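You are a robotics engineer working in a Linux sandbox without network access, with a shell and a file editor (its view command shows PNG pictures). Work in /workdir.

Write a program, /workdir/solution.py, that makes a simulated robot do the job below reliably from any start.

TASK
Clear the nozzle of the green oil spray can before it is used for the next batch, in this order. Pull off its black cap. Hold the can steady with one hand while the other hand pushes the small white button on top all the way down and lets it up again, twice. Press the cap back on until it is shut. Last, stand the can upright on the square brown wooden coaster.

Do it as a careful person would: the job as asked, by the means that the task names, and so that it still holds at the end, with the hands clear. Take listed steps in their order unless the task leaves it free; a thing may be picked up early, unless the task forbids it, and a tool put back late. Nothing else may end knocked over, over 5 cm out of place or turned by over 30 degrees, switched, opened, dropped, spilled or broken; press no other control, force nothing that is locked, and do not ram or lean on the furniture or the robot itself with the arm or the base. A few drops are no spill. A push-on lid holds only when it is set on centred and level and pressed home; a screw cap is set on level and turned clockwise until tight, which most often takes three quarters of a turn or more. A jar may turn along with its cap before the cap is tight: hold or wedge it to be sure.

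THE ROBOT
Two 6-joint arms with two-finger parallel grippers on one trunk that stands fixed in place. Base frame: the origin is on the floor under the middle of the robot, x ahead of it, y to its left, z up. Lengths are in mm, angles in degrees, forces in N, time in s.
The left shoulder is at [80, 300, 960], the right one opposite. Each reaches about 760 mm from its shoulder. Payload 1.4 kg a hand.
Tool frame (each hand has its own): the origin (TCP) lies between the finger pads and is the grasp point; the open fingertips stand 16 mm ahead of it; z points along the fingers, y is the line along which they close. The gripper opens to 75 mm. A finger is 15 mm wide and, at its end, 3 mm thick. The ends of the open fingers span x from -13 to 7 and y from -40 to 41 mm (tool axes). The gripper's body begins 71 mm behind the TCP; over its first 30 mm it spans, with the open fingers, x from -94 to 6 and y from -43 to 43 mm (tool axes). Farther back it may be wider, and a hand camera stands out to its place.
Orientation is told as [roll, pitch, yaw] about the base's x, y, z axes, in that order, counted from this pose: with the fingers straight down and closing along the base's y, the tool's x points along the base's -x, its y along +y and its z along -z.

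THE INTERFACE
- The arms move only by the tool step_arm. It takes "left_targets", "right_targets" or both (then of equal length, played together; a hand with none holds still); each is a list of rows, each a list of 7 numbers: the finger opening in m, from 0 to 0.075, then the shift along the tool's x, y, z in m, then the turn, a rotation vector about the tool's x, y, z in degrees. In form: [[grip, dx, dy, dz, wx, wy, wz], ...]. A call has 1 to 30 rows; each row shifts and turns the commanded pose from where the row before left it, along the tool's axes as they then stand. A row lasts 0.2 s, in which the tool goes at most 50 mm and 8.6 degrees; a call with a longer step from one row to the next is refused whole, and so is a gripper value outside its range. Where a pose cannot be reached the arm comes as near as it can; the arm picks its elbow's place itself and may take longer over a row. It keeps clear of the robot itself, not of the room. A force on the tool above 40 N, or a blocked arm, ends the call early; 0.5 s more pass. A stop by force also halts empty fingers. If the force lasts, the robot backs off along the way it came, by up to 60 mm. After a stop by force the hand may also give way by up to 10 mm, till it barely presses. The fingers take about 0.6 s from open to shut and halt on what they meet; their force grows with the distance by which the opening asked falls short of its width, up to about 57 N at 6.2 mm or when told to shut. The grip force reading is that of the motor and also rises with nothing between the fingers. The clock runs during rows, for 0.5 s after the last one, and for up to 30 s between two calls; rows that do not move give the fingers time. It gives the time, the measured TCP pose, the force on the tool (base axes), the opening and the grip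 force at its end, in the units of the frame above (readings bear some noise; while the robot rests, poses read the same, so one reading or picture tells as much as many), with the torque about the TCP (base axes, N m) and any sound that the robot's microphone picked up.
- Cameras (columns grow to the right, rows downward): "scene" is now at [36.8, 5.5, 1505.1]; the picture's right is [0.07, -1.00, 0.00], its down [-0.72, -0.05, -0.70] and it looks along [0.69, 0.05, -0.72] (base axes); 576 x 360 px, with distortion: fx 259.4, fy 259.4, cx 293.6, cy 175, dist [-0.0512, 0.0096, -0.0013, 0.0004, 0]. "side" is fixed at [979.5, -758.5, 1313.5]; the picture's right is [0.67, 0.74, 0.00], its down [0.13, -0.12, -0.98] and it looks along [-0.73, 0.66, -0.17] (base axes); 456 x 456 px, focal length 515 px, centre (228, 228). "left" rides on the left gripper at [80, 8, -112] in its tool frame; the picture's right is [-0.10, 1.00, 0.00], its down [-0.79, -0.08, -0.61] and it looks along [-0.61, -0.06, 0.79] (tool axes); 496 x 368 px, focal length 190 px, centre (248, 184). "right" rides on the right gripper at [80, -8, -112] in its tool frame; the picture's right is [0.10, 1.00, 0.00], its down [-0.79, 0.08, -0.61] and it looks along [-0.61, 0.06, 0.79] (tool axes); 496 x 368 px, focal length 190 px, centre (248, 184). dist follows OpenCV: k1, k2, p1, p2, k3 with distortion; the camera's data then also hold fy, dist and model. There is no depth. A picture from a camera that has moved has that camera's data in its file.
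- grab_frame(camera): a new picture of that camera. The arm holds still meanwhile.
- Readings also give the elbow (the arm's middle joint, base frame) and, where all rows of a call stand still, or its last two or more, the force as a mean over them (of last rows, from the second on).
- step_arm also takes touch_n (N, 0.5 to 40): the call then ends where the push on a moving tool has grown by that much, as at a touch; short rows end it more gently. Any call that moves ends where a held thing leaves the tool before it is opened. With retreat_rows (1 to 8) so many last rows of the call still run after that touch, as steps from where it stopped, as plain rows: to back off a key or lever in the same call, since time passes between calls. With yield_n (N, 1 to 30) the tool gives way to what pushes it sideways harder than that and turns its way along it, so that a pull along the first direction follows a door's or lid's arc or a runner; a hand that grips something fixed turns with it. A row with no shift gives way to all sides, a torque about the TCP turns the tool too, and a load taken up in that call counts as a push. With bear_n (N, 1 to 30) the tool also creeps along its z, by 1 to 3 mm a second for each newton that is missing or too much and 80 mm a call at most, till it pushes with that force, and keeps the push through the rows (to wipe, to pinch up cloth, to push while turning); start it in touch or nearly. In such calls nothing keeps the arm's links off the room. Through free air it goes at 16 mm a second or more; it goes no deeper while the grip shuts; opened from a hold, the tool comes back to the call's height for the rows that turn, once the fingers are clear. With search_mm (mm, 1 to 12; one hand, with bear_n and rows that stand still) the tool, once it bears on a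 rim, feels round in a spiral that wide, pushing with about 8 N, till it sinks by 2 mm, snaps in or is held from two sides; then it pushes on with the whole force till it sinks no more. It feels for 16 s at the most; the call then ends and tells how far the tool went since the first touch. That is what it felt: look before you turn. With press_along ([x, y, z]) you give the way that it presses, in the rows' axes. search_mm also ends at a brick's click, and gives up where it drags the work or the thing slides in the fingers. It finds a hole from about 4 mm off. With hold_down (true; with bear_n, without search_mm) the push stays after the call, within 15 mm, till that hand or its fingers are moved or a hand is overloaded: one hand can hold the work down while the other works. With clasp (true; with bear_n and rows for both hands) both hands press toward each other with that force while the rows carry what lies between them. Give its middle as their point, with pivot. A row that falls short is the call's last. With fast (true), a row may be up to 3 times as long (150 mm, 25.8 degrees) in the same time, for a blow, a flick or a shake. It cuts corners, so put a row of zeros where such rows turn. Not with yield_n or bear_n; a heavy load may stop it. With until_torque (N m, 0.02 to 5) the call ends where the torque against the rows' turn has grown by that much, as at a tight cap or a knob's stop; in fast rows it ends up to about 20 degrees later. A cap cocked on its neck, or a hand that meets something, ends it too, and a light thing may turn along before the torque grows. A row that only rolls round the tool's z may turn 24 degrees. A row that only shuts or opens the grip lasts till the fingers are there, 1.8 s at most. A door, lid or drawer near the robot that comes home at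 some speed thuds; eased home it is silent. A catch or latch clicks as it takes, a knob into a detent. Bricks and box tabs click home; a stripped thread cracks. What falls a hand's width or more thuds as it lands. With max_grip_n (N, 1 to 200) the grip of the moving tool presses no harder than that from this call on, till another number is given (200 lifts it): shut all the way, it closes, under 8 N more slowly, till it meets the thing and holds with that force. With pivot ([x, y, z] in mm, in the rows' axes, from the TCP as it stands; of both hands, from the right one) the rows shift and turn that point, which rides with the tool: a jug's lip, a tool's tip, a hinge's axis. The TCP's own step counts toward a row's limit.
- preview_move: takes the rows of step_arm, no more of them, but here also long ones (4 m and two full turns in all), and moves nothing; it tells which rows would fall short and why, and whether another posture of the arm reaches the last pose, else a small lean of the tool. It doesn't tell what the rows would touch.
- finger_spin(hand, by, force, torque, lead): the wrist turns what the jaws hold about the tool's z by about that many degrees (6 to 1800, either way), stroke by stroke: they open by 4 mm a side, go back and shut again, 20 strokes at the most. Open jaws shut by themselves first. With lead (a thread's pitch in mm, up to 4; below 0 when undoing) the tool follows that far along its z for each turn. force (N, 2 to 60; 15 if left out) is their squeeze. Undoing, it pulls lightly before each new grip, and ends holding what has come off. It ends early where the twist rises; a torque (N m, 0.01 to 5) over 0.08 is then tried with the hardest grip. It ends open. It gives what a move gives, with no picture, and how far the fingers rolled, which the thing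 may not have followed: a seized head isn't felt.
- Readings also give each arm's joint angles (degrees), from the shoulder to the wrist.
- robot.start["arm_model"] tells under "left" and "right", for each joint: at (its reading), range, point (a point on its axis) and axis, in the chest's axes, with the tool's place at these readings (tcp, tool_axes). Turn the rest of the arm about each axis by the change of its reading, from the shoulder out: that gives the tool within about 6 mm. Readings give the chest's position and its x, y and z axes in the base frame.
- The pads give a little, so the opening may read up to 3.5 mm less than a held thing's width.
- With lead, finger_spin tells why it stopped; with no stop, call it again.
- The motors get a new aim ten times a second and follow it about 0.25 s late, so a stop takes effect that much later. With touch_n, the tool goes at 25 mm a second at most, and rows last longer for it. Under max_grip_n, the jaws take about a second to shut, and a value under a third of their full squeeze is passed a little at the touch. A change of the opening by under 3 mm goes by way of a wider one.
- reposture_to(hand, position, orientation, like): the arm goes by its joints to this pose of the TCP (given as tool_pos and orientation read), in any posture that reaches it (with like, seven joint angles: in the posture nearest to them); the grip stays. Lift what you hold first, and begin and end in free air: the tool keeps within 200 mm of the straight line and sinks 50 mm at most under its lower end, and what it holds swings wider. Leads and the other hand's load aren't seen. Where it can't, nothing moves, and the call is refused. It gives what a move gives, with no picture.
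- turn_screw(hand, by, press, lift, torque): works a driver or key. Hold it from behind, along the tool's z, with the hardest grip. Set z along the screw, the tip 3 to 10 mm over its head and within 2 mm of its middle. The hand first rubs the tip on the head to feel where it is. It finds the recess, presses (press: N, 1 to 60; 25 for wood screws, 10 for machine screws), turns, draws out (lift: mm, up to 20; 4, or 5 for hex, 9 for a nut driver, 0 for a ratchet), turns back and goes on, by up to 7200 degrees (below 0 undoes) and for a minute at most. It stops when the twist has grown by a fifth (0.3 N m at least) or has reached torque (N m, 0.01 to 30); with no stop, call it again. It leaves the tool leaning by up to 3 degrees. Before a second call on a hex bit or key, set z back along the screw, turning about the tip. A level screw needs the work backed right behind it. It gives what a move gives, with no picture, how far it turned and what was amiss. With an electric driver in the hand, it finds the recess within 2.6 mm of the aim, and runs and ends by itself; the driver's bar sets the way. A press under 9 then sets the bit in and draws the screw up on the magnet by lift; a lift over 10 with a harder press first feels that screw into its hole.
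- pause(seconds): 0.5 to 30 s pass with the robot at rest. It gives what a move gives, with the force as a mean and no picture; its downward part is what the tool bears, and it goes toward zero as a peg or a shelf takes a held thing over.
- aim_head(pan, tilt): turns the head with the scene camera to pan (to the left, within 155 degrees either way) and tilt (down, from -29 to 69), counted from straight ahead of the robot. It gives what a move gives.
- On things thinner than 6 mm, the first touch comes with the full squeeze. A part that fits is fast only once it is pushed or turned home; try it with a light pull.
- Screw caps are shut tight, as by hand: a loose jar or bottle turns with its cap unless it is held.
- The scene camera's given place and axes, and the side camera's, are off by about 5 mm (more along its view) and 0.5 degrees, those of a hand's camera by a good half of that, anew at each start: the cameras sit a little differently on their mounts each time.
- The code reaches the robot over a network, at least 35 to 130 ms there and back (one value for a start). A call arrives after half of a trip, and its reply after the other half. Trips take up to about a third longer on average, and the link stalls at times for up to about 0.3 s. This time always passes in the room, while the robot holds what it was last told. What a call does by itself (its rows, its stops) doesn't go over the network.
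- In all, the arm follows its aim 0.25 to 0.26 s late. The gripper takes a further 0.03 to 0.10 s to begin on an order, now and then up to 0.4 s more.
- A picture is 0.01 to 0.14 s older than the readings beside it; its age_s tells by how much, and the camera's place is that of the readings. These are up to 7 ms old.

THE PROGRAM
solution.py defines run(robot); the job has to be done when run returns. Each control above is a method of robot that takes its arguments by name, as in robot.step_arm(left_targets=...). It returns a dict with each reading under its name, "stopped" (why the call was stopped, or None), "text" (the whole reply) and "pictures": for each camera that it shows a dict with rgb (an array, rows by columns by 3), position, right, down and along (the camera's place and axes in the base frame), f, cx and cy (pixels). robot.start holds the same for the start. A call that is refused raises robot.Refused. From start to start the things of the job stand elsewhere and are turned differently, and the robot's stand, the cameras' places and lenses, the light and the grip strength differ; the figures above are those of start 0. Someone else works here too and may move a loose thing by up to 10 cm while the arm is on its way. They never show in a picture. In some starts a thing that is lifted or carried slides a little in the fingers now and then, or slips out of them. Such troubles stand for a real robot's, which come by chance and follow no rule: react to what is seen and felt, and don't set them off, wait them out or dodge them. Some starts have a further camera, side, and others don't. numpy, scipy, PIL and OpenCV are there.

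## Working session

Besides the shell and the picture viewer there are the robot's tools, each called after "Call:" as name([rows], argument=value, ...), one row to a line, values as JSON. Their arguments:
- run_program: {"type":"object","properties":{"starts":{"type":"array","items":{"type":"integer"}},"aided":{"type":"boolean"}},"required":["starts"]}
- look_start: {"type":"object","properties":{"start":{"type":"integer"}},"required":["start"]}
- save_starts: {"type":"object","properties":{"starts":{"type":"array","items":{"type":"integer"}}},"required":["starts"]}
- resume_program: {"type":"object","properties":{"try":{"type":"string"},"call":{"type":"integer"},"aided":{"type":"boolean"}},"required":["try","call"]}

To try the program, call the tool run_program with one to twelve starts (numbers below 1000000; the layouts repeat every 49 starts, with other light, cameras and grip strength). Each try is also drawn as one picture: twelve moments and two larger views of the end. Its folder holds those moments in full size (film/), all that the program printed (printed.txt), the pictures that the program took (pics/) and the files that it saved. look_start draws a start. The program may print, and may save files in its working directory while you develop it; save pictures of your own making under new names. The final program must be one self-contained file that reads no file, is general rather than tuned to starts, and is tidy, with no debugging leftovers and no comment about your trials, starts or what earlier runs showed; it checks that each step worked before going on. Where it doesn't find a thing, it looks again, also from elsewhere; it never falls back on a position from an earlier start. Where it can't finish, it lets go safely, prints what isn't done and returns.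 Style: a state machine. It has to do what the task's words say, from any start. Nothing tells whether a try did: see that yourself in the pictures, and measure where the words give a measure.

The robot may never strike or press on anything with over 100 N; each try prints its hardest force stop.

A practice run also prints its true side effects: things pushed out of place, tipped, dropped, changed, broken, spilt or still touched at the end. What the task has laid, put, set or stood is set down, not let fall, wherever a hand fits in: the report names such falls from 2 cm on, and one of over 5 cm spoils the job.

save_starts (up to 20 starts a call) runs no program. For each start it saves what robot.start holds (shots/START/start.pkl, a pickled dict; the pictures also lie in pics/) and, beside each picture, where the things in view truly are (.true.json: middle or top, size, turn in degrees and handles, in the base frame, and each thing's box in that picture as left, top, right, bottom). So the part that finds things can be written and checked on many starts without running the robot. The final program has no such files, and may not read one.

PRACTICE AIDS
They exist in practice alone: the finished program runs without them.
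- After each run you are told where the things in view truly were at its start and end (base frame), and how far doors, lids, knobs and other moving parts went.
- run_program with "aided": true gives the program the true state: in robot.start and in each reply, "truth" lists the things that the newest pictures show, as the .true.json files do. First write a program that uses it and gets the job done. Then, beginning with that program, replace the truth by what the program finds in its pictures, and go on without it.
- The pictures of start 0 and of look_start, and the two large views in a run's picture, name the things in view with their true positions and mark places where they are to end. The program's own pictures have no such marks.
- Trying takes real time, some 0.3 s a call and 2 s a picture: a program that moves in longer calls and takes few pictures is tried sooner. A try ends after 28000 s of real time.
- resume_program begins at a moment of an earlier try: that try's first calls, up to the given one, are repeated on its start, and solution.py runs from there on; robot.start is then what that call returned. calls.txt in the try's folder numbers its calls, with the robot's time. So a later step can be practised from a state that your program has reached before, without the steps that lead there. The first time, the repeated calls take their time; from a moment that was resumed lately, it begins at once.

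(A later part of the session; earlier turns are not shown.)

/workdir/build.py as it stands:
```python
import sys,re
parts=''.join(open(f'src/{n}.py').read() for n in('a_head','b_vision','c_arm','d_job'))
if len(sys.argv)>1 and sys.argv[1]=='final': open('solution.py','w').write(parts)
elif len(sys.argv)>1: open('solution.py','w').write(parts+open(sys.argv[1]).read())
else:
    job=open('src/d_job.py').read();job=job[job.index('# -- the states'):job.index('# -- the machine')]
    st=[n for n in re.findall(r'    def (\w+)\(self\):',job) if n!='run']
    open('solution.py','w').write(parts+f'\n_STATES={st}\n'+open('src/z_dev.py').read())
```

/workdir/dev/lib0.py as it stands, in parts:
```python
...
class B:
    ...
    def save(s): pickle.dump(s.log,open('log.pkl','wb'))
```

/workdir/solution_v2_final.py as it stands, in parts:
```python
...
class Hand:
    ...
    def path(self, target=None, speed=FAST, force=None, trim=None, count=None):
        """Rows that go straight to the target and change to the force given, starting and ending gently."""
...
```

View /workdir/v/a.png

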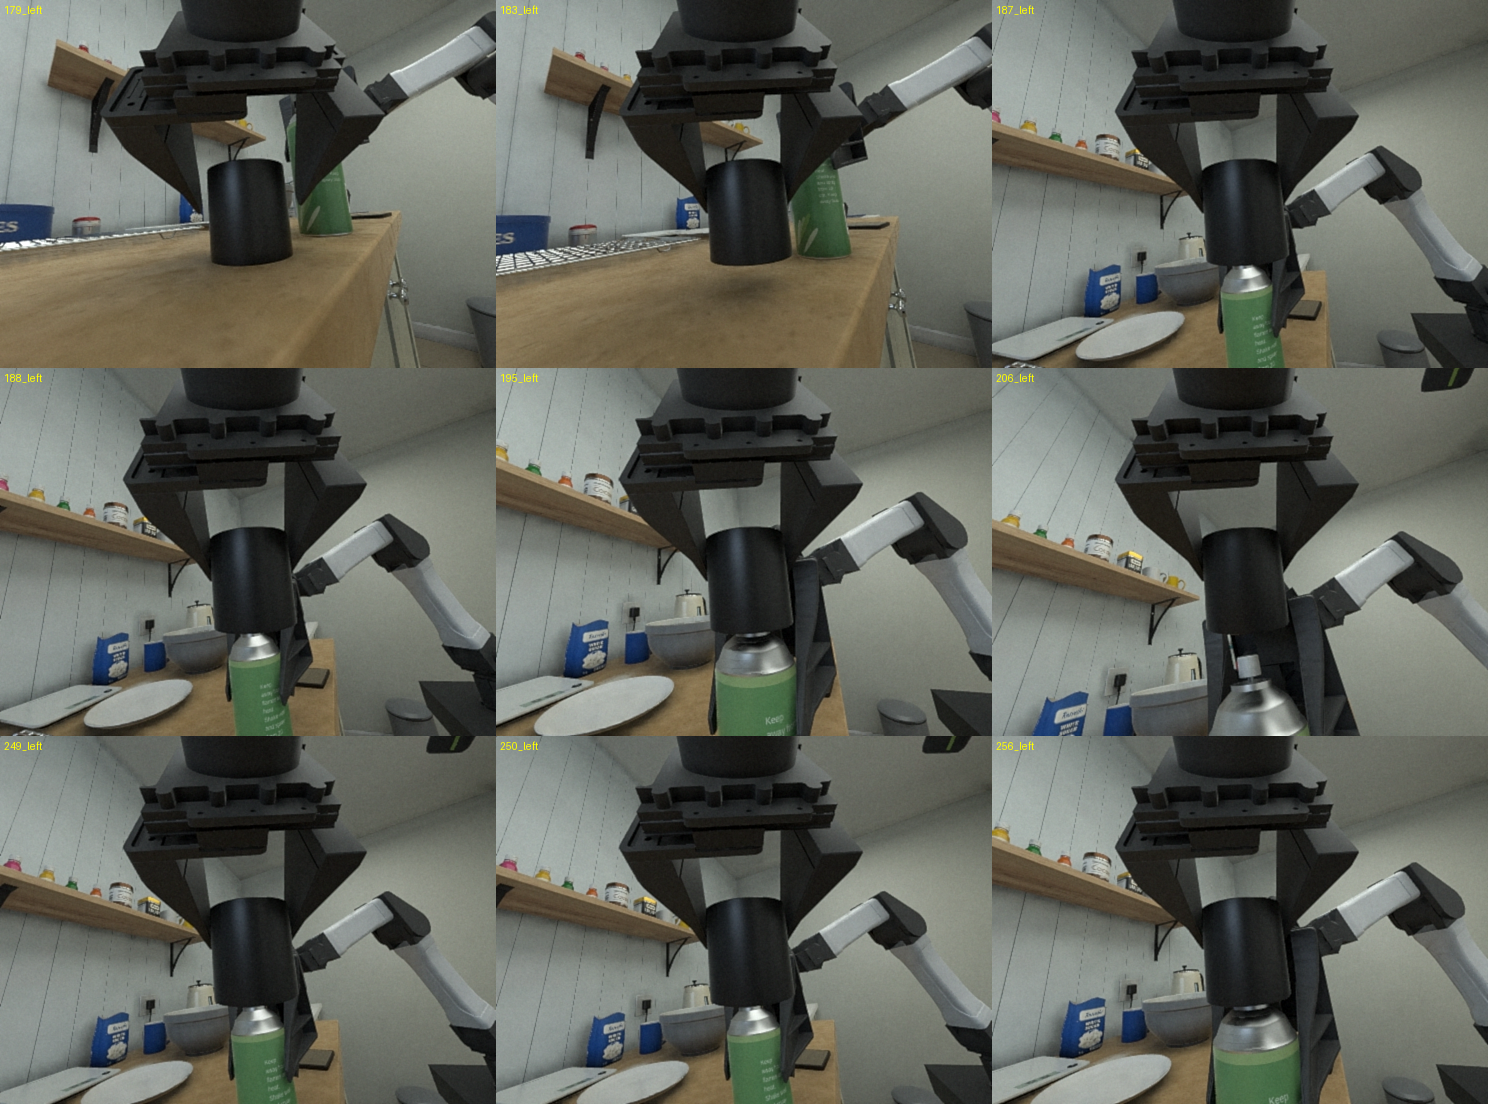

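```bash
cd /workdir && python build.py && cat src/z_dev.py lg.py
```

```text
# ---- development logging
import pickle as _pk, re as _re, traceback as _tb
np.set_printoptions(precision=1, suppress=True, linewidth=200)
_LOG = []
_OUT = open('dev.txt', 'w')
def _p(*a): print(*a, file=_OUT, flush=True)
_T = {}
class _Spy:
    def __init__(s, r):
        s._r = r; s.start = r.start; s.Refused = r.Refused; s.last = r.start; s.n = 0; s.pic = None
    def __getattr__(s, name):
        def call(**kw):
            r = getattr(s._r, name)(**kw); s.n += 1
            if 'left_tool_pos' in r: s.last = r
            for t in r.get('truth') or []: _T[t['name']] = t
            for c, p in (r.get('pictures') or {}).items(): s.pic = (c, p)
            n = [l for l in r['text'].split('\n') if not l.startswith(('left_', 'right_', 'chest', 'head', 't:', 'left joints', 'right joints')) and l.strip()]
            if name == 'step_arm' and (n or r['stopped']): _p(f'  #{s.n}', r['stopped'], n)
            _LOG.append(('call', s.n, name, {k: v for k, v in r.items() if k not in ('pictures', 'text', 'arm_model')}, dict(_T)))
            return r
        return call
def _truth():
    return ' '.join(f"{k[-6:]}{[int(v) for v in _T[k]['centre']]}t{_T[k].get('tilt')}" for k in ('oil spray can', 'spray can cap', 'wooden coaster') if k in _T)
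_run0 = run
def run(robot):
    spy = _Spy(robot)
    solve = RoundFit.solve
    def solve2(self):
        a, q = solve(self)
        _LOG.append(('fit', spy.n, spy.pic, dict(pieces=self.pieces, guess=tuple(self.guess), height=self.height, spread=self.spread, out=tuple(a), q=q, state=st[0], last={k: v for k, v in spy.last.items() if k not in ('pictures', 'text', 'arm_model')}), dict(_T)))
        _p(f'  #{spy.n} fit', spy.pic[0], a.at(self.height), 'd', a.at(self.height) - self.guess.at(self.height), 'lean', np.degrees(a.up[:2]), f'q {q:.2f}')
        return a, q
    RoundFit.solve = solve2
    look = Body.look
    def look2(self, camera):
        v = look(self, camera)
        if camera == 'scene': _LOG.append(('scene', spy.n, spy.pic, dict(state=st[0]), dict(_T)))
        return v
    Body.look = look2
    play = Body.play
    def play2(self, rows):
        try: return play(self, rows)
        finally:
            for h in rows: _LOG.append(('move', spy.n, h.name, dict(aim=tuple(h.aim), pose=tuple(h.pose), force=h.force, trim=h.trim, state=st[0], w=h.width), dict(_T)))
    Body.play = play2
    check = Load.has_slid
    def check2(self):
        old = self.now; r = check(self)
        if r: _p('  SLID', self.now.at(self.height) - old.at(self.height), angle_between(self.now.up, old.up)); print(f'#{spy.n}', st[0], 'slid', self.now.at(self.height) - old.at(self.height), round(angle_between(self.now.up, old.up)))
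        return r
    Load.has_slid = check2
    st = ['']
    def wrap(name):
        f = getattr(Job, name)
        def g(self, *a, **k):
            st[0] = name
            _p(f"#{spy.n} t={spy.last['t']:.0f} {name}", _truth())
            try: return f(self, *a, **k)
            except Setback as e:
                _p('  SETBACK', e); print(f'#{spy.n}', name, end=' '); raise
        g.__name__ = name
        setattr(Job, name, g)
    src = _STATES
    for name in src: wrap(name)
    try: _run0(spy)
    except Exception: print(_tb.format_exc())
    finally:
        _p(f"#{spy.n} t={spy.last['t']:.0f} end", _truth())
        _pk.dump(_LOG, open('log.pkl', 'wb'))
import pickle,sys,numpy as np
from scipy.spatial.transform import Rotation as Rot
np.set_printoptions(precision=0,suppress=True,linewidth=200)
def ang(R):
    z=R[:,2];return np.degrees([np.arctan2(z[1],z[0]),-np.arcsin(z[2]),np.arcsin(R[2,1])])
def f(v): return '('+' '.join(f'{x:.0f}' for x in v)+')'
L=pickle.load(open(f'runs/{int(sys.argv[1]):03d}_start{sys.argv[2]}/log.pkl','rb'));a,b=int(sys.argv[3]),int(sys.argv[4]);last=None
for e in L:
    if e[0]=='call' and 'left_force' in e[3]: last=e[3]
    if not a<=e[1]<=b: continue
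    T=e[4];tr=' '.join(f"{k[-3:]}{f(T[k]['centre'])}t{T[k].get('tilt')}" for k in('oil spray can','spray can cap') if k in T)
    if 'spray button' in T: tr+=f" btn{T['spray button'].get('now')}"
    if e[0]=='move':
        d=e[3];print(e[1],e[2][0],'aim',f(d['aim'][0]),'err',f(d['pose'][0]-d['aim'][0]),f(ang(d['pose'][1])-ang(d['aim'][1])),'trim',f(d['trim'][:3]),'F',f'{d["force"][2]:.0f}','read',f(last[e[2]+'_force']),'w',d['w'],tr)
    if e[0]=='fit':
        d=e[3];o=d['out'];print(e[1],'fit',f(o[0]+d['height']*o[1]),f(np.degrees(o[1][:2])),round(d['q'],2))
```

Call:
run_program(starts=[308,310], aided=true)

```text
start 308: the program ran to its end; ended at 268 s after 233 calls; force stops 0; side effects: none; picture: runs/032_start308/film.png
truly, at the start (base frame, mm): oil spray can middle [463.0, -78.0, 1016.0], turned 51.0 degrees; wooden coaster middle [430.0, -198.0, 944.0], turned -8.0 degrees; spray can cap middle [463.0, -78.0, 1104.0], turned 51.0 degrees
truly, at the end (base frame, mm): oil spray can middle [431.0, -199.0, 1025.0], turned 77.0 degrees; wooden coaster middle [430.0, -198.0, 944.0], turned -8.0 degrees; spray can cap middle [431.0, -199.0, 1113.0], turned 76.0 degrees; measuring jug middle [715.0, -540.0, 1012.0], turned -70.0 degrees
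truly, parts that move: spray button slides from 0 (shut) to 3 (open) mm: -0 at the start, -0 to 3 on the way, -0 at the end; top drawer slides from 0 (shut) to 615 (open) mm: 0 at the start, 0 to 0 on the way, 0 at the end
Done.

start 310: the program ran to its end; ended at 261 s after 230 calls; force stops 0; side effects: none; picture: runs/032_start310/film.png
truly, at the start (base frame, mm): oil spray can middle [492.0, 29.0, 1016.0], turned 98.0 degrees; wooden coaster middle [539.0, -251.0, 944.0], turned -5.0 degrees; spray can cap middle [492.0, 29.0, 1104.0], turned 98.0 degrees; right baking cupboard door middle [468.0, -446.0, 525.0], turned to 0.0 degrees (shut 0.0, open 108.0)
truly, at the end (base frame, mm): oil spray can middle [529.0, -244.0, 1025.0], turned 117.0 degrees; wooden coaster middle [539.0, -251.0, 944.0], turned -5.0 degrees; spray can cap middle [529.0, -244.0, 1113.0], turned 114.0 degrees
truly, parts that move: right baking cupboard door turns from 0 (shut) to 108 (open) degrees: 0 at the start, 0 to 0 on the way, 0 at the end; spray button slides from 0 (shut) to 3 (open) mm: -0 at the start, -0 to 2.9 on the way, -0 at the end; top drawer slides from 0 (shut) to 615 (open) mm: 0 at the start, 0 to 0 on the way, 0 at the end
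Done.
```

```bash
cd /workdir && python - <<'E'
L=[l.split() for l in open('runs/031_start308/calls.txt')]
import glob,os
pics=sorted(os.path.basename(p)[:-4] for p in glob.glob('runs/031_start308/pics/*.png') if not os.path.basename(p).startswith('000'))
g=[l for l in L if l[3]=='grab_frame']
print(len(g),len(pics))
m={a[0]:b for a,b in zip(g,pics)}
prev=0
for l in L:
    if 145<=int(l[0])<=182: print(l[0],f'{float(l[1])-prev:.1f}',l[3],m.get(l[0],''),end=' | ')
    prev=float(l[1])
print()
L=[l.split() for l in open('runs/031_start310/calls.txt')]
print([ (l[0],l[1]) for l in L if l[3]=='aim_head'])
print(sorted(os.path.basename(p)[:-4] for p in glob.glob('runs/031_start310/pics/*scene.png')))
E
```

```text
66 66
145 1.5 step_arm  | 146 0.8 step_arm  | 147 0.7 step_arm  | 148 0.8 step_arm  | 149 0.0 grab_frame 174_left | 150 1.2 step_arm  | 151 0.8 step_arm  | 152 0.9 step_arm  | 153 0.8 step_arm  | 154 0.1 grab_frame 179_left | 155 1.9 step_arm  | 156 1.4 step_arm  | 157 0.0 grab_frame 183_left | 158 1.1 step_arm  | 159 0.7 step_arm  | 160 3.2 step_arm  | 161 0.0 grab_frame 187_left | 162 0.4 grab_frame 188_left | 163 1.8 step_arm  | 164 1.7 step_arm  | 165 1.6 step_arm  | 166 0.8 step_arm  | 167 0.7 step_arm  | 168 0.1 grab_frame 195_left | 169 1.3 step_arm  | 170 0.8 step_arm  | 171 0.8 step_arm  | 172 1.7 step_arm  | 173 3.2 step_arm  | 174 1.1 step_arm  | 175 0.8 step_arm  | 176 0.9 step_arm  | 177 1.5 step_arm  | 178 0.1 grab_frame 206_left | 179 2.3 step_arm  | 180 3.4 step_arm  | 181 0.0 grab_frame 209_left | 182 1.1 step_arm  | 
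[('5', '11.4')]
['000_scene', '008_scene', '164_scene', '214_scene', '276_scene', '287_scene', '320_scene', '333_scene']
```

```bash
cd /workdir && cat > solution.py <<'E'
def run(robot):
    s = robot.start
    print({k: s[k] for k in s if k.startswith(('left_', 'right_')) and 'joint' not in k and 'elbow' not in k})
    print([l for l in s['text'].split('\n') if not l.startswith(('left_', 'right_', 'chest', 'head'))])
    for c in ('left', 'right'):
        r = robot.grab_frame(camera=c)
        print([t for t in r.get('truth') or [] if 'spray' in t['name']])
E
```

```text
(no output)
```

Call:
resume_program(try="031_start308", call=173, aided=true)

```text
start 308: the program ran to its end; ended at 199 s after 2 calls; force stops 0; side effects: oil spray is still touched; oil spray/cap is still touched; picture: runs/033_start308/film.png
truly, at the start (base frame, mm): oil spray can middle [463.0, -78.0, 1016.0], turned 51.0 degrees; wooden coaster middle [430.0, -198.0, 944.0], turned -8.0 degrees; spray can cap middle [463.0, -78.0, 1104.0], turned 51.0 degrees
truly, at the end (base frame, mm): oil spray can middle [422.0, 108.0, 1016.0], turned 78.0 degrees; wooden coaster middle [430.0, -198.0, 944.0], turned -8.0 degrees; spray can cap middle [418.0, 114.0, 1103.0], turned 76.0 degrees; side plate middle [750.0, -25.0, 950.0], turned -90.0 degrees; cooling rack middle [770.0, 300.0, 949.0], turned -90.0 degrees
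truly, parts that move: top drawer slides from 0 (shut) to 615 (open) mm: 0 at the start, 0 to 0 on the way, 0 at the end
{'left_tool_pos': [420.4, 117.9, 1112.2], 'left_orientation': [5.9, -68.9, -70.4], 'left_force': [2.3, -0.6, 2.0], 'left_wrist_torque': [-0.17, -0.04, -0.05], 'left_gripper_width': 57.2, 'left_finger_force': 52.7, 'right_tool_pos': [421.4, 108.7, 1041.5], 'right_orientation': [5.1, -76.0, 85.1], 'right_force': [-0.7, -0.1, 1.9], 'right_wrist_torque': [0.07, -0.08, -0.02], 'right_gripper_width': 55.0, 'right_finger_force': 52.6}
['t: 198.7', "left joints allow a turn about the tool's z of: [90.0, -150.0]"]
[{'name': 'oil spray can', 'centre': [422.0, 108.0, 1016.0], 'size': [56.0, 56.0, 152.0], 'yaw': 78.0, 'tilt': 0, 'foot_top_z': [940.0, 1092.0]}, {'name': 'spray can cap', 'centre': [418.0, 114.0, 1103.0], 'size': [58.0, 57.0, 62.0], 'yaw': 76.0, 'tilt': 9, 'foot_top_z': [1066.0, 1140.0]}]
[{'name': 'oil spray can', 'centre': [422.0, 108.0, 1016.0], 'size': [56.0, 56.0, 152.0], 'yaw': 78.0, 'tilt': 0, 'foot_top_z': [940.0, 1092.0]}, {'name': 'spray can cap', 'centre': [418.0, 114.0, 1103.0], 'size': [58.0, 57.0, 62.0], 'yaw': 76.0, 'tilt': 9, 'foot_top_z': [1066.0, 1140.0]}]
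```

```bash
cd /workdir && python build.py final && cmp solution.py solution_v2_final.py
```

```text
(no output)
```

Call:
run_program(starts=[312,313,314,315,316,317,318,319,320,321,322,323], aided=false)

```text
start 312: the program ran to its end; ended at 289 s after 231 calls; force stops 0; side effects: none; picture: runs/034_start312/film.png
truly, at the start (base frame, mm): oil spray can middle [602.0, -7.0, 1016.0], turned -102.0 degrees; wooden coaster middle [613.0, -122.0, 944.0], turned -57.0 degrees; right baking cupboard door middle [518.0, -346.0, 525.0], turned to 0.0 degrees (shut 0.0, open 108.0)
truly, at the end (base frame, mm): oil spray can middle [615.0, -120.0, 1025.0], turned -77.0 degrees; wooden coaster middle [613.0, -122.0, 944.0], turned -57.0 degrees; spray can cap middle [615.0, -120.0, 1113.0], turned -79.0 degrees
truly, parts that move: right baking cupboard door turns from 0 (shut) to 108 (open) degrees: 0 at the start, 0 to 0 on the way, 0 at the end; kitchen scale tare button slides from 0 (shut) to 2 (open) mm: -0 at the start, -0 to -0 on the way, -0 at the end; spray button slides from 0 (shut) to 3 (open) mm: -0 at the start, -0 to 2.7 on the way, -0 at the end
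Done.

start 313: the program ran to its end; ended at 280 s after 223 calls; force stops 0; side effects: none; picture: runs/034_start313/film.png
truly, at the start (base frame, mm): oil spray can middle [563.0, 194.0, 1016.0], turned -82.0 degrees; wooden coaster middle [476.0, -182.0, 944.0], turned -11.0 degrees; spray can cap middle [563.0, 194.0, 1104.0], turned -82.0 degrees
truly, at the end (base frame, mm): oil spray can middle [472.0, -174.0, 1025.0], turned -69.0 degrees; wooden coaster middle [477.0, -182.0, 944.0], turned -11.0 degrees; spray can cap middle [472.0, -174.0, 1113.0], turned -69.0 degrees; measuring jug middle [715.0, -440.0, 1012.0], turned -70.0 degrees
truly, parts that move: spray button slides from 0 (shut) to 3 (open) mm: -0 at the start, -0 to 3 on the way, -0 at the end
Done.

start 314: the program ran to its end; ended at 272 s after 214 calls; force stops 0; side effects: none; picture: runs/034_start314/film.png
truly, at the start (base frame, mm): oil spray can middle [636.0, 211.0, 1016.0], turned 9.0 degrees; wooden coaster middle [535.0, -186.0, 944.0], turned 12.0 degrees; spray can cap middle [636.0, 211.0, 1104.0], turned 9.0 degrees; right baking cupboard door middle [518.0, -346.0, 525.0], turned to 0.0 degrees (shut 0.0, open 108.0)
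truly, at the end (base frame, mm): oil spray can middle [531.0, -185.0, 1025.0], turned 9.0 degrees; wooden coaster middle [535.0, -186.0, 944.0], turned 12.0 degrees; spray can cap middle [531.0, -185.0, 1113.0], turned 8.0 degrees
truly, parts that move: right baking cupboard door turns from 0 (shut) to 108 (open) degrees: 0 at the start, 0 to 0 on the way, 0 at the end; spray button slides from 0 (shut) to 3 (open) mm: -0 at the start, -0 to 2.8 on the way, -0 at the end
Done.

start 315: the program ran to its end; ended at 95 s after 84 calls; force stops 0; side effects: oil spray tipped; oil spray on the floor; oil spray/cap on the floor; picture: runs/034_start315/film.png
truly, at the start (base frame, mm): oil spray can middle [615.0, 145.0, 1016.0], turned 96.0 degrees; wooden coaster middle [631.0, -333.0, 944.0], turned 73.0 degrees; spray can cap middle [615.0, 145.0, 1104.0], turned 96.0 degrees; right baking cupboard door middle [518.0, -446.0, 525.0], turned to 0.0 degrees (shut 0.0, open 108.0)
truly, at the end (base frame, mm): oil spray can middle [201.0, 286.0, 29.0], turned -64.0 degrees; wooden coaster middle [631.0, -333.0, 944.0], turned 73.0 degrees
truly, parts that move: right baking cupboard door turns from 0 (shut) to 108 (open) degrees: 0 at the start, 0 to 0 on the way, 0 at the end; top drawer slides from 0 (shut) to 615 (open) mm: 0 at the start, 0 to 0 on the way, 0 at the end
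Setback: stopped in row 2 (right hand): the held thing left the tool; the commanded pose is now the measured one
Setback: the can or the coaster is not to be seen
Setback: the can or the coaster is not to be seen
Setback: the can or the coaster is not to be seen
Setback: the can or the coaster is not to be seen
Setback: the can or the coaster is not to be seen
Setback: the can or the coaster is not to be seen
Not done: pressing the button twice, shutting the cap, standing the can on the coaster

start 316: the program ran to its end; ended at 256 s after 217 calls; force stops 0; side effects: none; picture: runs/034_start316/film.png
truly, at the start (base frame, mm): oil spray can middle [512.0, 77.0, 1016.0], turned -171.0 degrees; wooden coaster middle [584.0, -84.0, 944.0], turned 56.0 degrees; spray can cap middle [512.0, 77.0, 1104.0], turned -171.0 degrees; right baking cupboard door middle [518.0, -346.0, 525.0], turned to 0.0 degrees (shut 0.0, open 108.0)
truly, at the end (base frame, mm): oil spray can middle [577.0, -80.0, 1025.0], turned -153.0 degrees; wooden coaster middle [585.0, -84.0, 944.0], turned 56.0 degrees; spray can cap middle [577.0, -80.0, 1113.0], turned -158.0 degrees
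truly, parts that move: right baking cupboard door turns from 0 (shut) to 108 (open) degrees: 0 at the start, 0 to 0 on the way, 0 at the end; spray button slides from 0 (shut) to 3 (open) mm: -0 at the start, -0 to 2.7 on the way, -0 at the end
Done.

start 317: the program ran to its end; ended at 272 s after 215 calls; force stops 0; side effects: none; picture: runs/034_start317/film.png
truly, at the start (base frame, mm): oil spray can middle [583.0, 157.0, 1016.0], turned 167.0 degrees; wooden coaster middle [534.0, -133.0, 944.0], turned 87.0 degrees; spray can cap middle [583.0, 157.0, 1104.0], turned 167.0 degrees; sponge middle [650.0, -525.0, 926.0]
truly, at the end (base frame, mm): oil spray can middle [529.0, -134.0, 1025.0], turned -178.0 degrees; wooden coaster middle [534.0, -133.0, 944.0], turned 87.0 degrees; spray can cap middle [529.0, -134.0, 1113.0], turned 180.0 degrees; measuring jug middle [715.0, -340.0, 1012.0], turned -70.0 degrees; sponge middle [650.0, -525.0, 926.0]
truly, parts that move: kitchen scale tare button slides from 0 (shut) to 2 (open) mm: -0 at the start, -0 to -0 on the way, -0 at the end; spray button slides from 0 (shut) to 3 (open) mm: -0 at the start, -0 to 3 on the way, -0 at the end
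Done.

start 318: the program ran to its end; ended at 278 s after 242 calls; force stops 0; side effects: none; picture: runs/034_start318/film.png
truly, at the start (base frame, mm): oil spray can middle [609.0, 57.0, 1016.0], turned 15.0 degrees; wooden coaster middle [643.0, -84.0, 944.0], turned -179.0 degrees; spray can cap middle [609.0, 57.0, 1104.0], turned 15.0 degrees; right baking cupboard door middle [568.0, -396.0, 525.0], turned to 0.0 degrees (shut 0.0, open 108.0)
truly, at the end (base frame, mm): oil spray can middle [640.0, -77.0, 1025.0], turned 37.0 degrees; wooden coaster middle [643.0, -84.0, 944.0], turned -179.0 degrees; spray can cap middle [640.0, -77.0, 1113.0], turned 38.0 degrees
truly, parts that move: right baking cupboard door turns from 0 (shut) to 108 (open) degrees: 0 at the start, 0 to 0 on the way, 0 at the end; spray button slides from 0 (shut) to 3 (open) mm: -0 at the start, -0 to 2.3 on the way, -0 at the end; top drawer slides from 0 (shut) to 615 (open) mm: 0 at the start, 0 to 0 on the way, 0 at the end
Done.

start 319: the program ran to its end; ended at 302 s after 244 calls; force stops 0; side effects: none; picture: runs/034_start319/film.png
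truly, at the start (base frame, mm): oil spray can middle [553.0, -64.0, 1016.0], turned -51.0 degrees; wooden coaster middle [482.0, -274.0, 944.0], turned -151.0 degrees
truly, at the end (base frame, mm): oil spray can middle [481.0, -272.0, 1025.0], turned -34.0 degrees; wooden coaster middle [484.0, -273.0, 944.0], turned -151.0 degrees; spray can cap middle [481.0, -272.0, 1113.0], turned -35.0 degrees
truly, parts that move: kitchen scale tare button slides from 0 (shut) to 2 (open) mm: -0 at the start, -0 to -0 on the way, -0 at the end; spray button slides from 0 (shut) to 3 (open) mm: -0 at the start, -0 to 3 on the way, -0 at the end; top drawer slides from 0 (shut) to 615 (open) mm: 0 at the start, 0 to 0 on the way, 0 at the end
Done.

start 320: the program ran to its end; ended at 257 s after 197 calls; force stops 0; side effects: none; picture: runs/034_start320/film.png
truly, at the start (base frame, mm): oil spray can middle [550.0, 129.0, 1016.0], turned -161.0 degrees; wooden coaster middle [517.0, -108.0, 944.0], turned 80.0 degrees; spray can cap middle [550.0, 129.0, 1104.0], turned -161.0 degrees; right baking cupboard door middle [468.0, -396.0, 525.0], turned to 0.0 degrees (shut 0.0, open 108.0)
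truly, at the end (base frame, mm): oil spray can middle [511.0, -114.0, 1025.0], turned -147.0 degrees; wooden coaster middle [517.0, -108.0, 944.0], turned 80.0 degrees; spray can cap middle [511.0, -114.0, 1113.0], turned -148.0 degrees
truly, parts that move: right baking cupboard door turns from 0 (shut) to 108 (open) degrees: 0 at the start, 0 to 0 on the way, 0 at the end; spray button slides from 0 (shut) to 3 (open) mm: -0 at the start, -0 to 2.7 on the way, -0 at the end; top drawer slides from 0 (shut) to 615 (open) mm: 0 at the start, 0 to 0 on the way, 0 at the end
Done.

start 321: the program ran to its end; ended at 296 s after 252 calls; force stops 0; side effects: none; picture: runs/034_start321/film.png
truly, at the start (base frame, mm): oil spray can middle [474.0, -1.0, 1016.0], turned 162.0 degrees; wooden coaster middle [455.0, -262.0, 944.0], turned 132.0 degrees; spray can cap middle [474.0, -1.0, 1104.0], turned 162.0 degrees
truly, at the end (base frame, mm): oil spray can middle [453.0, -259.0, 1025.0], turned 177.0 degrees; wooden coaster middle [456.0, -262.0, 944.0], turned 132.0 degrees; spray can cap middle [453.0, -259.0, 1113.0], turned 175.0 degrees
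truly, parts that move: spray button slides from 0 (shut) to 3 (open) mm: -0 at the start, -0 to 2.7 on the way, -0 at the end; top drawer slides from 0 (shut) to 615 (open) mm: 0 at the start, 0 to 0 on the way, 0 at the end
Done.

start 322: the program ran to its end; ended at 277 s after 235 calls; force stops 0; side effects: none; picture: runs/034_start322/film.png
truly, at the start (base frame, mm): oil spray can middle [445.0, -5.0, 1016.0], turned -178.0 degrees; wooden coaster middle [572.0, -274.0, 944.0], turned -129.0 degrees; spray can cap middle [445.0, -5.0, 1104.0], turned -178.0 degrees
truly, at the end (base frame, mm): oil spray can middle [566.0, -272.0, 1025.0], turned -167.0 degrees; wooden coaster middle [572.0, -274.0, 944.0], turned -129.0 degrees; spray can cap middle [566.0, -272.0, 1113.0], turned -166.0 degrees; measuring jug middle [715.0, -490.0, 1012.0], turned -70.0 degrees
truly, parts that move: spray button slides from 0 (shut) to 3 (open) mm: -0 at the start, -0 to 3 on the way, -0 at the end; top drawer slides from 0 (shut) to 615 (open) mm: 0 at the start, 0 to 0 on the way, 0 at the end; kitchen scale tare button slides from 0 (shut) to 2 (open) mm: -0 at the start, -0 to -0 on the way, -0 at the end; kettle switch turns from 0 (shut) to 14 (open) degrees: 0 at the start, 0 to 0 on the way, 0 at the end; electric kettle lid turns from 0 (shut) to 82 (open) degrees: -0 at the start, -0 to -0 on the way, -0 at the end
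Done.

start 323: the program ran to its end; ended at 280 s after 232 calls; force stops 0; side effects: none; picture: runs/034_start323/film.png
truly, at the start (base frame, mm): oil spray can middle [583.0, 142.0, 1016.0], turned -60.0 degrees; wooden coaster middle [579.0, -54.0, 944.0], turned -86.0 degrees; spray can cap middle [583.0, 142.0, 1104.0], turned -60.0 degrees; right baking cupboard door middle [518.0, -346.0, 525.0], turned to 0.0 degrees (shut 0.0, open 108.0)
truly, at the end (base frame, mm): oil spray can middle [572.0, -52.0, 1025.0], turned -45.0 degrees; wooden coaster middle [579.0, -54.0, 944.0], turned -86.0 degrees; spray can cap middle [572.0, -52.0, 1113.0], turned -48.0 degrees
truly, parts that move: right baking cupboard door turns from 0 (shut) to 108 (open) degrees: 0 at the start, 0 to 0 on the way, 0 at the end; spray button slides from 0 (shut) to 3 (open) mm: -0 at the start, -0 to 2.3 on the way, -0 at the end
Done.
```

View /workdir/runs/034_start315/film.png

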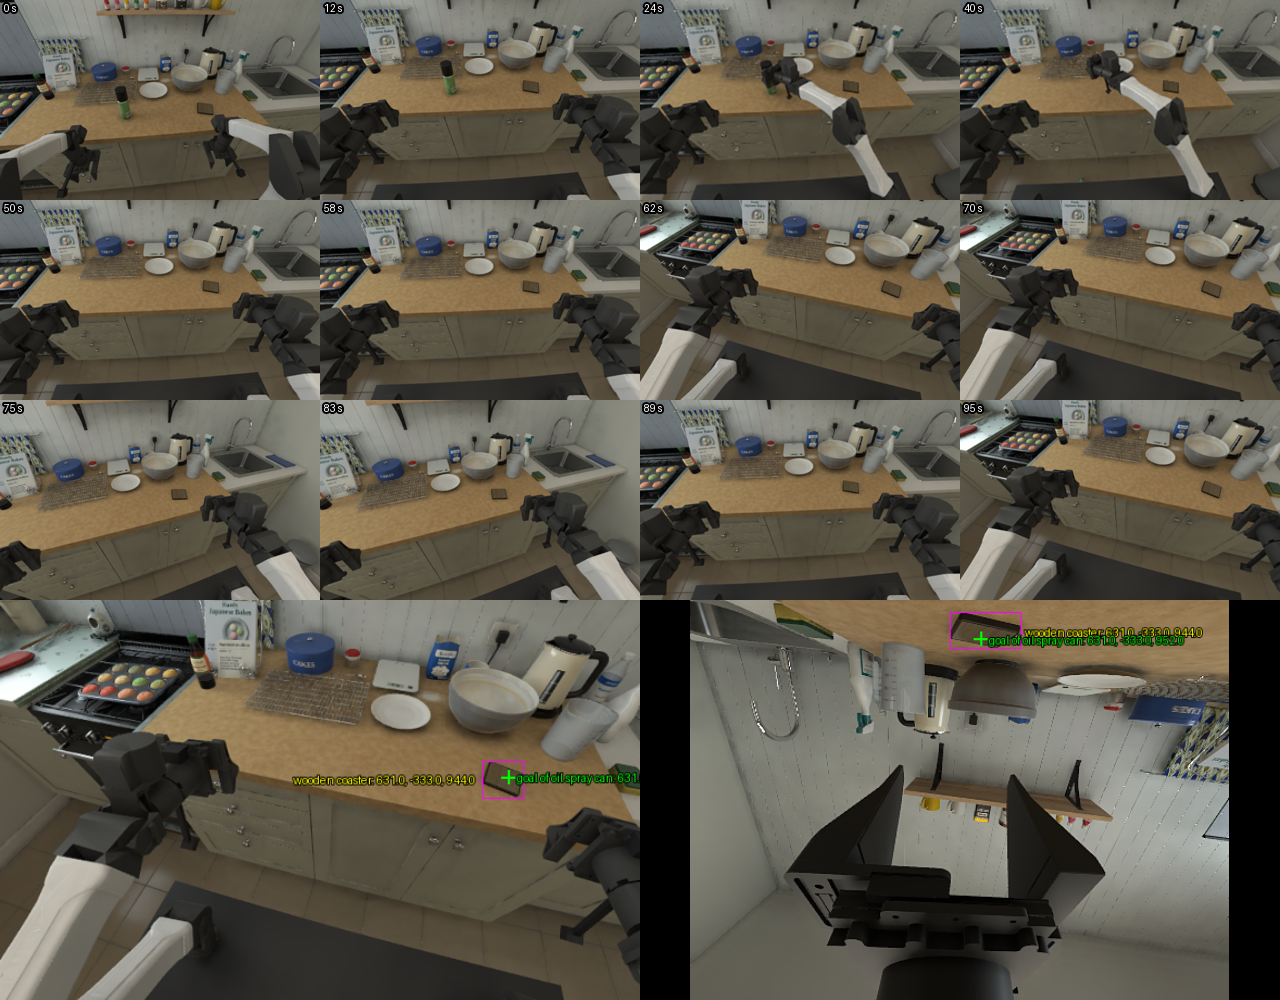

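```bash
cd /workdir && cat > calls.py <<'E'
import sys,glob,os
d=f'runs/{int(sys.argv[1]):03d}_start{sys.argv[2]}'
L=[l.split() for l in open(d+'/calls.txt')]
pics=sorted(os.path.basename(p)[:-4] for p in glob.glob(d+'/pics/*.png') if not os.path.basename(p).startswith('000'))
g=[l for l in L if l[3]=='grab_frame']
m={a[0]:b for a,b in zip(g,pics)}
prev=0
for l in L:
    if int(sys.argv[3])<=int(l[0])<=int(sys.argv[4]): print(l[0],f'{float(l[1]):.0f}+{float(l[1])-prev:.1f}',m.get(l[0],l[3][:4]),end=' | ')
    prev=float(l[1])
print()
E
python calls.py 34 315 1 60
```

```text
1 2+1.6 step | 2 5+3.5 step | 3 7+1.6 step | 4 10+3.6 step | 5 12+1.2 aim_ | 6 12+0.0 008_scene | 7 16+4.3 step | 8 16+0.1 010_right | 9 19+2.7 step | 10 19+0.8 step | 11 20+0.1 014_right | 12 22+2.1 step | 13 22+0.8 step | 14 22+0.0 017_right | 15 24+2.0 step | 16 25+0.7 step | 17 25+0.1 021_right | 18 27+1.5 step | 19 28+1.2 step | 20 29+0.7 step | 21 29+0.8 step | 22 30+0.1 027_right | 23 31+1.5 step | 24 32+0.8 step | 25 32+0.0 030_right | 26 34+2.0 step | 27 35+1.5 step | 28 35+0.1 034_right | 29 37+1.6 step | 30 39+1.9 step | 31 40+0.8 step | 32 40+0.7 step | 33 41+0.8 step | 34 43+1.4 step | 35 44+1.7 step | 36 46+1.2 step | 37 50+4.2 step | 38 50+0.1 046_scene | 39 52+1.9 aim_ | 40 52+0.1 048_scene | 41 54+2.2 aim_ | 42 54+0.1 050_scene | 43 56+1.4 step | 44 56+0.8 step | 45 58+1.2 aim_ | 46 58+0.1 054_scene | 47 60+1.9 aim_ | 48 60+0.0 056_scene | 49 62+2.3 aim_ | 50 62+0.0 058_scene | 51 63+1.5 step | 52 64+0.8 step | 53 65+1.2 aim_ | 54 65+0.1 062_scene | 55 67+2.0 aim_ | 56 68+0.1 064_scene | 57 70+2.1 aim_ | 58 70+0.1 066_scene | 59 71+1.4 step | 60 72+0.8 step | 
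```

```bash
cd /workdir && python - <<'E'
from PIL import Image, ImageDraw
names=['021_right','027_right','030_right','034_right']
W,H=496,368
im=Image.new('RGB',(2*W,2*H))
for i,n in enumerate(names):
    p=Image.open(f'runs/034_start315/pics/{n}.png').convert('RGB').rotate(180)
    ImageDraw.Draw(p).text((4,4),n,fill=(255,255,0))
    im.paste(p,((i%2)*W,(i//2)*H))
im.save('v/a.png')
E
cat > dev/probe.py <<'E'
def run(robot):
    s = robot.start
    print({k: s[k] for k in s if k.startswith(('right_',)) and 'joint' not in k and 'elbow' not in k})
    print([l for l in s['text'].split('\n') if not l.startswith(('left', 'right', 'chest', 'head'))])
    for c in ('right', 'scene'):
        r = robot.grab_frame(camera=c)
        print([(t['name'],t['centre'],t.get('tilt'),t.get('foot_top_z')) for t in r.get('truth') or [] if 'spray' in t['name']])
E
cp dev/probe.py solution.py
```

```text
(no output)
```

View /workdir/v/a.png

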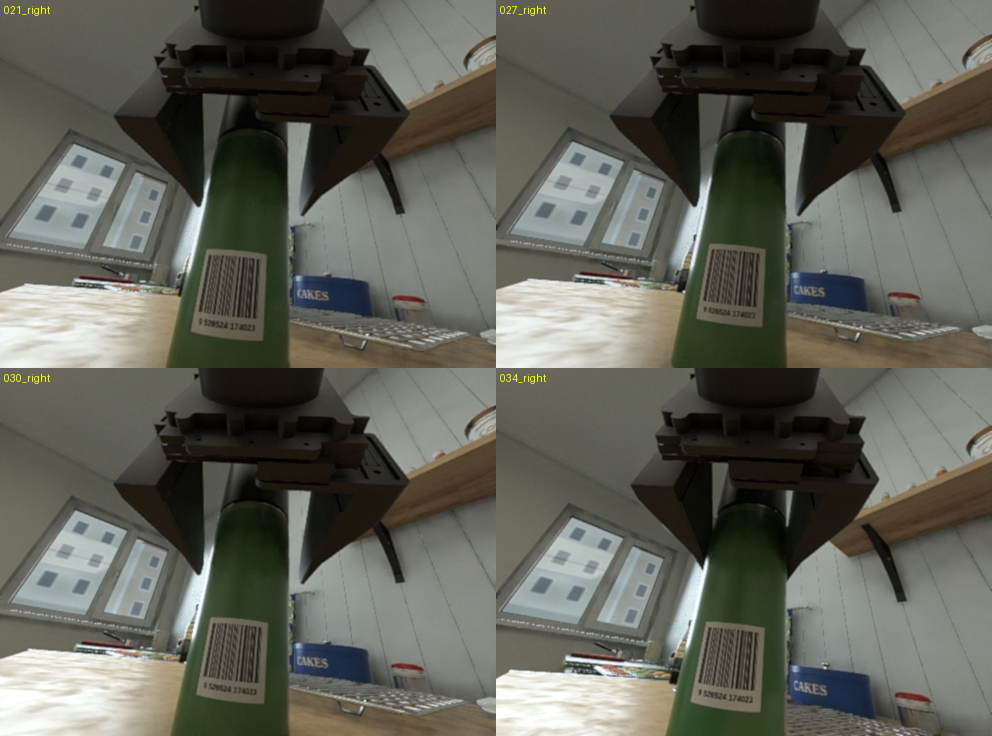

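Call:
resume_program(try="034_start315", call=28, aided=true)

```text
start 315: the program ran to its end; ended at 36 s after 2 calls; force stops 0; side effects: oil spray is still touched; picture: runs/035_start315/film.png
truly, at the start (base frame, mm): oil spray can middle [615.0, 145.0, 1016.0], turned 96.0 degrees; wooden coaster middle [631.0, -333.0, 944.0], turned 73.0 degrees; spray can cap middle [615.0, 145.0, 1104.0], turned 96.0 degrees; right baking cupboard door middle [518.0, -446.0, 525.0], turned to 0.0 degrees (shut 0.0, open 108.0)
truly, at the end (base frame, mm): oil spray can middle [617.0, 145.0, 1051.0], turned 96.0 degrees; wooden coaster middle [631.0, -333.0, 944.0], turned 73.0 degrees; spray can cap middle [615.0, 144.0, 1139.0], turned 96.0 degrees; side plate middle [850.0, -25.0, 950.0], turned -90.0 degrees; cooling rack middle [870.0, 300.0, 949.0], turned -90.0 degrees
truly, parts that move: right baking cupboard door turns from 0 (shut) to 108 (open) degrees: 0 at the start, 0 to 0 on the way, 0 at the end; top drawer slides from 0 (shut) to 615 (open) mm: 0 at the start, 0 to 0 on the way, 0 at the end
{'right_tool_pos': [615.2, 141.9, 1081.5], 'right_orientation': [3.3, -84.1, 45.7], 'right_force': [-1.6, -1.3, -3.7], 'right_wrist_torque': [0.04, -0.07, 0.02], 'right_gripper_width': 55.0, 'right_finger_force': 55.7}
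['taken']
[('oil spray can', [617.0, 145.0, 1051.0], 2, [974.0, 1128.0]), ('spray can cap', [615.0, 144.0, 1139.0], 2, [1107.0, 1171.0])]
[('oil spray can', [617.0, 145.0, 1051.0], 2, [974.0, 1128.0]), ('spray can cap', [615.0, 144.0, 1139.0], 2, [1107.0, 1171.0])]
```

Call:
resume_program(try="034_start315", call=29, aided=true)

```text
start 315: the program ran to its end; ended at 37 s after 2 calls; force stops 0; side effects: oil spray is still touched; picture: runs/036_start315/film.png
truly, at the start (base frame, mm): oil spray can middle [615.0, 145.0, 1016.0], turned 96.0 degrees; wooden coaster middle [631.0, -333.0, 944.0], turned 73.0 degrees; spray can cap middle [615.0, 145.0, 1104.0], turned 96.0 degrees; right baking cupboard door middle [518.0, -446.0, 525.0], turned to 0.0 degrees (shut 0.0, open 108.0)
truly, at the end (base frame, mm): oil spray can middle [617.0, 145.0, 1051.0], turned 96.0 degrees; wooden coaster middle [631.0, -333.0, 944.0], turned 73.0 degrees; spray can cap middle [615.0, 144.0, 1140.0], turned 96.0 degrees; side plate middle [850.0, -25.0, 950.0], turned -90.0 degrees; cooling rack middle [870.0, 300.0, 949.0], turned -90.0 degrees
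truly, parts that move: right baking cupboard door turns from 0 (shut) to 108 (open) degrees: 0 at the start, 0 to 0 on the way, 0 at the end
{'right_tool_pos': [614.9, 141.8, 1081.6], 'right_orientation': [3.3, -84.2, 45.7], 'right_force': [-2.6, -1.2, -4.7], 'right_mean force': [-2.11, -1.58, -4.1], 'right_wrist_torque': [0.04, -0.07, 0.02], 'right_gripper_width': 55.0, 'right_finger_force': 55.7}
['t: 37.0']
[('oil spray can', [617.0, 145.0, 1051.0], 2, [974.0, 1128.0]), ('spray can cap', [615.0, 144.0, 1139.0], 2, [1107.0, 1172.0])]
[('oil spray can', [617.0, 145.0, 1051.0], 2, [974.0, 1128.0]), ('spray can cap', [615.0, 144.0, 1139.0], 2, [1107.0, 1172.0])]
```

Call:
resume_program(try="034_start315", call=30, aided=true)

```text
start 315: the program ran to its end; ended at 38 s after 2 calls; force stops 0; side effects: oil spray is still touched; picture: runs/037_start315/film.png
truly, at the start (base frame, mm): oil spray can middle [615.0, 145.0, 1016.0], turned 96.0 degrees; wooden coaster middle [631.0, -333.0, 944.0], turned 73.0 degrees; spray can cap middle [615.0, 145.0, 1104.0], turned 96.0 degrees; right baking cupboard door middle [518.0, -446.0, 525.0], turned to 0.0 degrees (shut 0.0, open 108.0)
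truly, at the end (base frame, mm): oil spray can middle [615.0, 144.0, 1048.0], turned 96.0 degrees; wooden coaster middle [631.0, -333.0, 944.0], turned 73.0 degrees; spray can cap middle [615.0, 143.0, 1137.0], turned 96.0 degrees; side plate middle [850.0, -25.0, 950.0], turned -90.0 degrees; cooling rack middle [870.0, 300.0, 949.0], turned -90.0 degrees
truly, parts that move: right baking cupboard door turns from 0 (shut) to 108 (open) degrees: 0 at the start, 0 to 0 on the way, 0 at the end
{'right_tool_pos': [614.3, 141.1, 1078.2], 'right_orientation': [5.1, -83.2, 43.9], 'right_force': [-0.1, 0.2, -1.2], 'right_wrist_torque': [-0.02, 0.02, -0.01], 'right_gripper_width': 55.0, 'right_finger_force': 56.6}
['t: 37.9']
[('oil spray can', [615.0, 144.0, 1048.0], 1, [972.0, 1125.0]), ('spray can cap', [615.0, 143.0, 1137.0], 1, [1105.0, 1168.0])]
[('oil spray can', [615.0, 144.0, 1048.0], 1, [972.0, 1125.0]), ('spray can cap', [615.0, 143.0, 1137.0], 1, [1105.0, 1168.0])]
```

```bash
cd /workdir && sed -n 24,38p runs/034_start315/calls.txt; ls runs/034_start315/film; cat runs/034_start315/printed.txt | head -3; cat runs/037_start315/calls.txt | tail -8
```

```text
24 31.8 s step_arm
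25 31.8 s grab_frame
26 33.8 s step_arm
27 35.3 s step_arm
28 35.4 s grab_frame
29 37.0 s step_arm
30 38.9 s step_arm
31 39.7 s step_arm
32 40.4 s step_arm
33 41.2 s step_arm
34 42.6 s step_arm
35 44.3 s step_arm
36 45.5 s step_arm
37 49.7 s step_arm
38 49.8 s grab_frame
00_0s.png
01_12s.png
02_24s.png
03_40s.png
04_50s.png
05_58s.png
06_62s.png
07_70s.png
08_75s.png
09_83s.png
10_89s.png
11_95s.png
Setback: stopped in row 2 (right hand): the held thing left the tool; the commanded pose is now the measured one
Setback: the can or the coaster is not to be seen
Setback: the can or the coaster is not to be seen
25 31.8 s grab_frame
26 33.8 s step_arm
27 35.3 s step_arm
28 35.4 s grab_frame
29 37.0 s step_arm
30 37.9 s step_arm
31 38.0 s grab_frame
32 38.1 s grab_frame
```

Call:
resume_program(try="034_start315", call=32, aided=true)

```text
start 315: the program ran to its end; ended at 40 s after 2 calls; force stops 0; side effects: oil spray is still touched; picture: runs/038_start315/film.png
truly, at the start (base frame, mm): oil spray can middle [615.0, 145.0, 1016.0], turned 96.0 degrees; wooden coaster middle [631.0, -333.0, 944.0], turned 73.0 degrees; spray can cap middle [615.0, 145.0, 1104.0], turned 96.0 degrees; right baking cupboard door middle [518.0, -446.0, 525.0], turned to 0.0 degrees (shut 0.0, open 108.0)
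truly, at the end (base frame, mm): oil spray can middle [615.0, 144.0, 1048.0], turned 96.0 degrees; wooden coaster middle [631.0, -333.0, 944.0], turned 73.0 degrees; spray can cap middle [615.0, 143.0, 1137.0], turned 96.0 degrees; side plate middle [850.0, -25.0, 950.0], turned -90.0 degrees; cooling rack middle [870.0, 300.0, 949.0], turned -90.0 degrees
truly, parts that move: right baking cupboard door turns from 0 (shut) to 108 (open) degrees: 0 at the start, 0 to 0 on the way, 0 at the end
{'right_tool_pos': [614.3, 140.9, 1078.6], 'right_orientation': [5.1, -83.3, 43.9], 'right_force': [3.9, 3.1, 0.0], 'right_wrist_torque': [-0.02, 0.01, -0.01], 'right_gripper_width': 55.0, 'right_finger_force': 56.6}
['t: 39.5']
[('oil spray can', [615.0, 144.0, 1048.0], 1, [972.0, 1125.0]), ('spray can cap', [615.0, 143.0, 1137.0], 1, [1105.0, 1168.0])]
[('oil spray can', [615.0, 144.0, 1048.0], 1, [972.0, 1125.0]), ('spray can cap', [615.0, 143.0, 1137.0], 1, [1105.0, 1168.0])]
```

```bash
cd /workdir && python - <<'E'
from PIL import Image
a=Image.open('runs/034_start315/film/03_40s.png');print(a.size)
a=a.resize((a.width*2,a.height*2),Image.LANCZOS);a.save('v/a.png')
E
cat t17.py; python t17.py 2>&1 | tail -40; grep -l "left the tool" runs/*/printed.txt runs/*/dev.txt
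```

```text
(640, 400)
exec(open('vt.py').read())
import json
from scipy.spatial.transform import Rotation as Rot
# true slides: change of the thing's place in the hand between successive calls while gripped
for f in sorted(glob.glob('runs/02[0-9]_*/log.pkl')):
    L=pickle.load(open(f,'rb'));out=[];prev={}
    s=int(f.split('start')[1].split('/')[0]);T0={t['name']:np.array(t['centre']) for t in json.load(open(f'shots/{s%49}/pics/000_scene.true.json'))['things']}
    first=[e for e in L if e[0]=='scene'][0][4]
    d0=np.linalg.norm(np.array(first['oil spray can']['centre'])-T0['oil spray can'])
    for e in L:
        if e[0]!='move': continue
        d=e[3];h=e[2]
        k='spray can cap' if h=='left' and d['state'] in('park_cap','fetch_cap','shut_cap') else 'oil spray can' if d['state'] in('bring_can','stand_can') else None
        if k and k in e[4] and 48<d['w']<62:
            z=e[4][k]['centre'][2]-d['pose'][0][2]
            if h in prev and abs(z-prev[h])>7: out.append((e[1],d['state'],round(z-prev[h]),e[4][k]['tilt']))
            prev[h]=z
        else: prev.pop(h,None)
    if out or d0>3: print(f[5:-8],round(d0),out[:6])
020_start24 0 [(32, 'bring_can', -18, 3)]
028_start118 0 [(219, 'stand_can', -42, 3)]
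028_start123 0 [(184, 'stand_can', -30, 1)]
runs/021_start2/printed.txt
runs/034_start315/printed.txt
runs/021_start2/dev.txt
```

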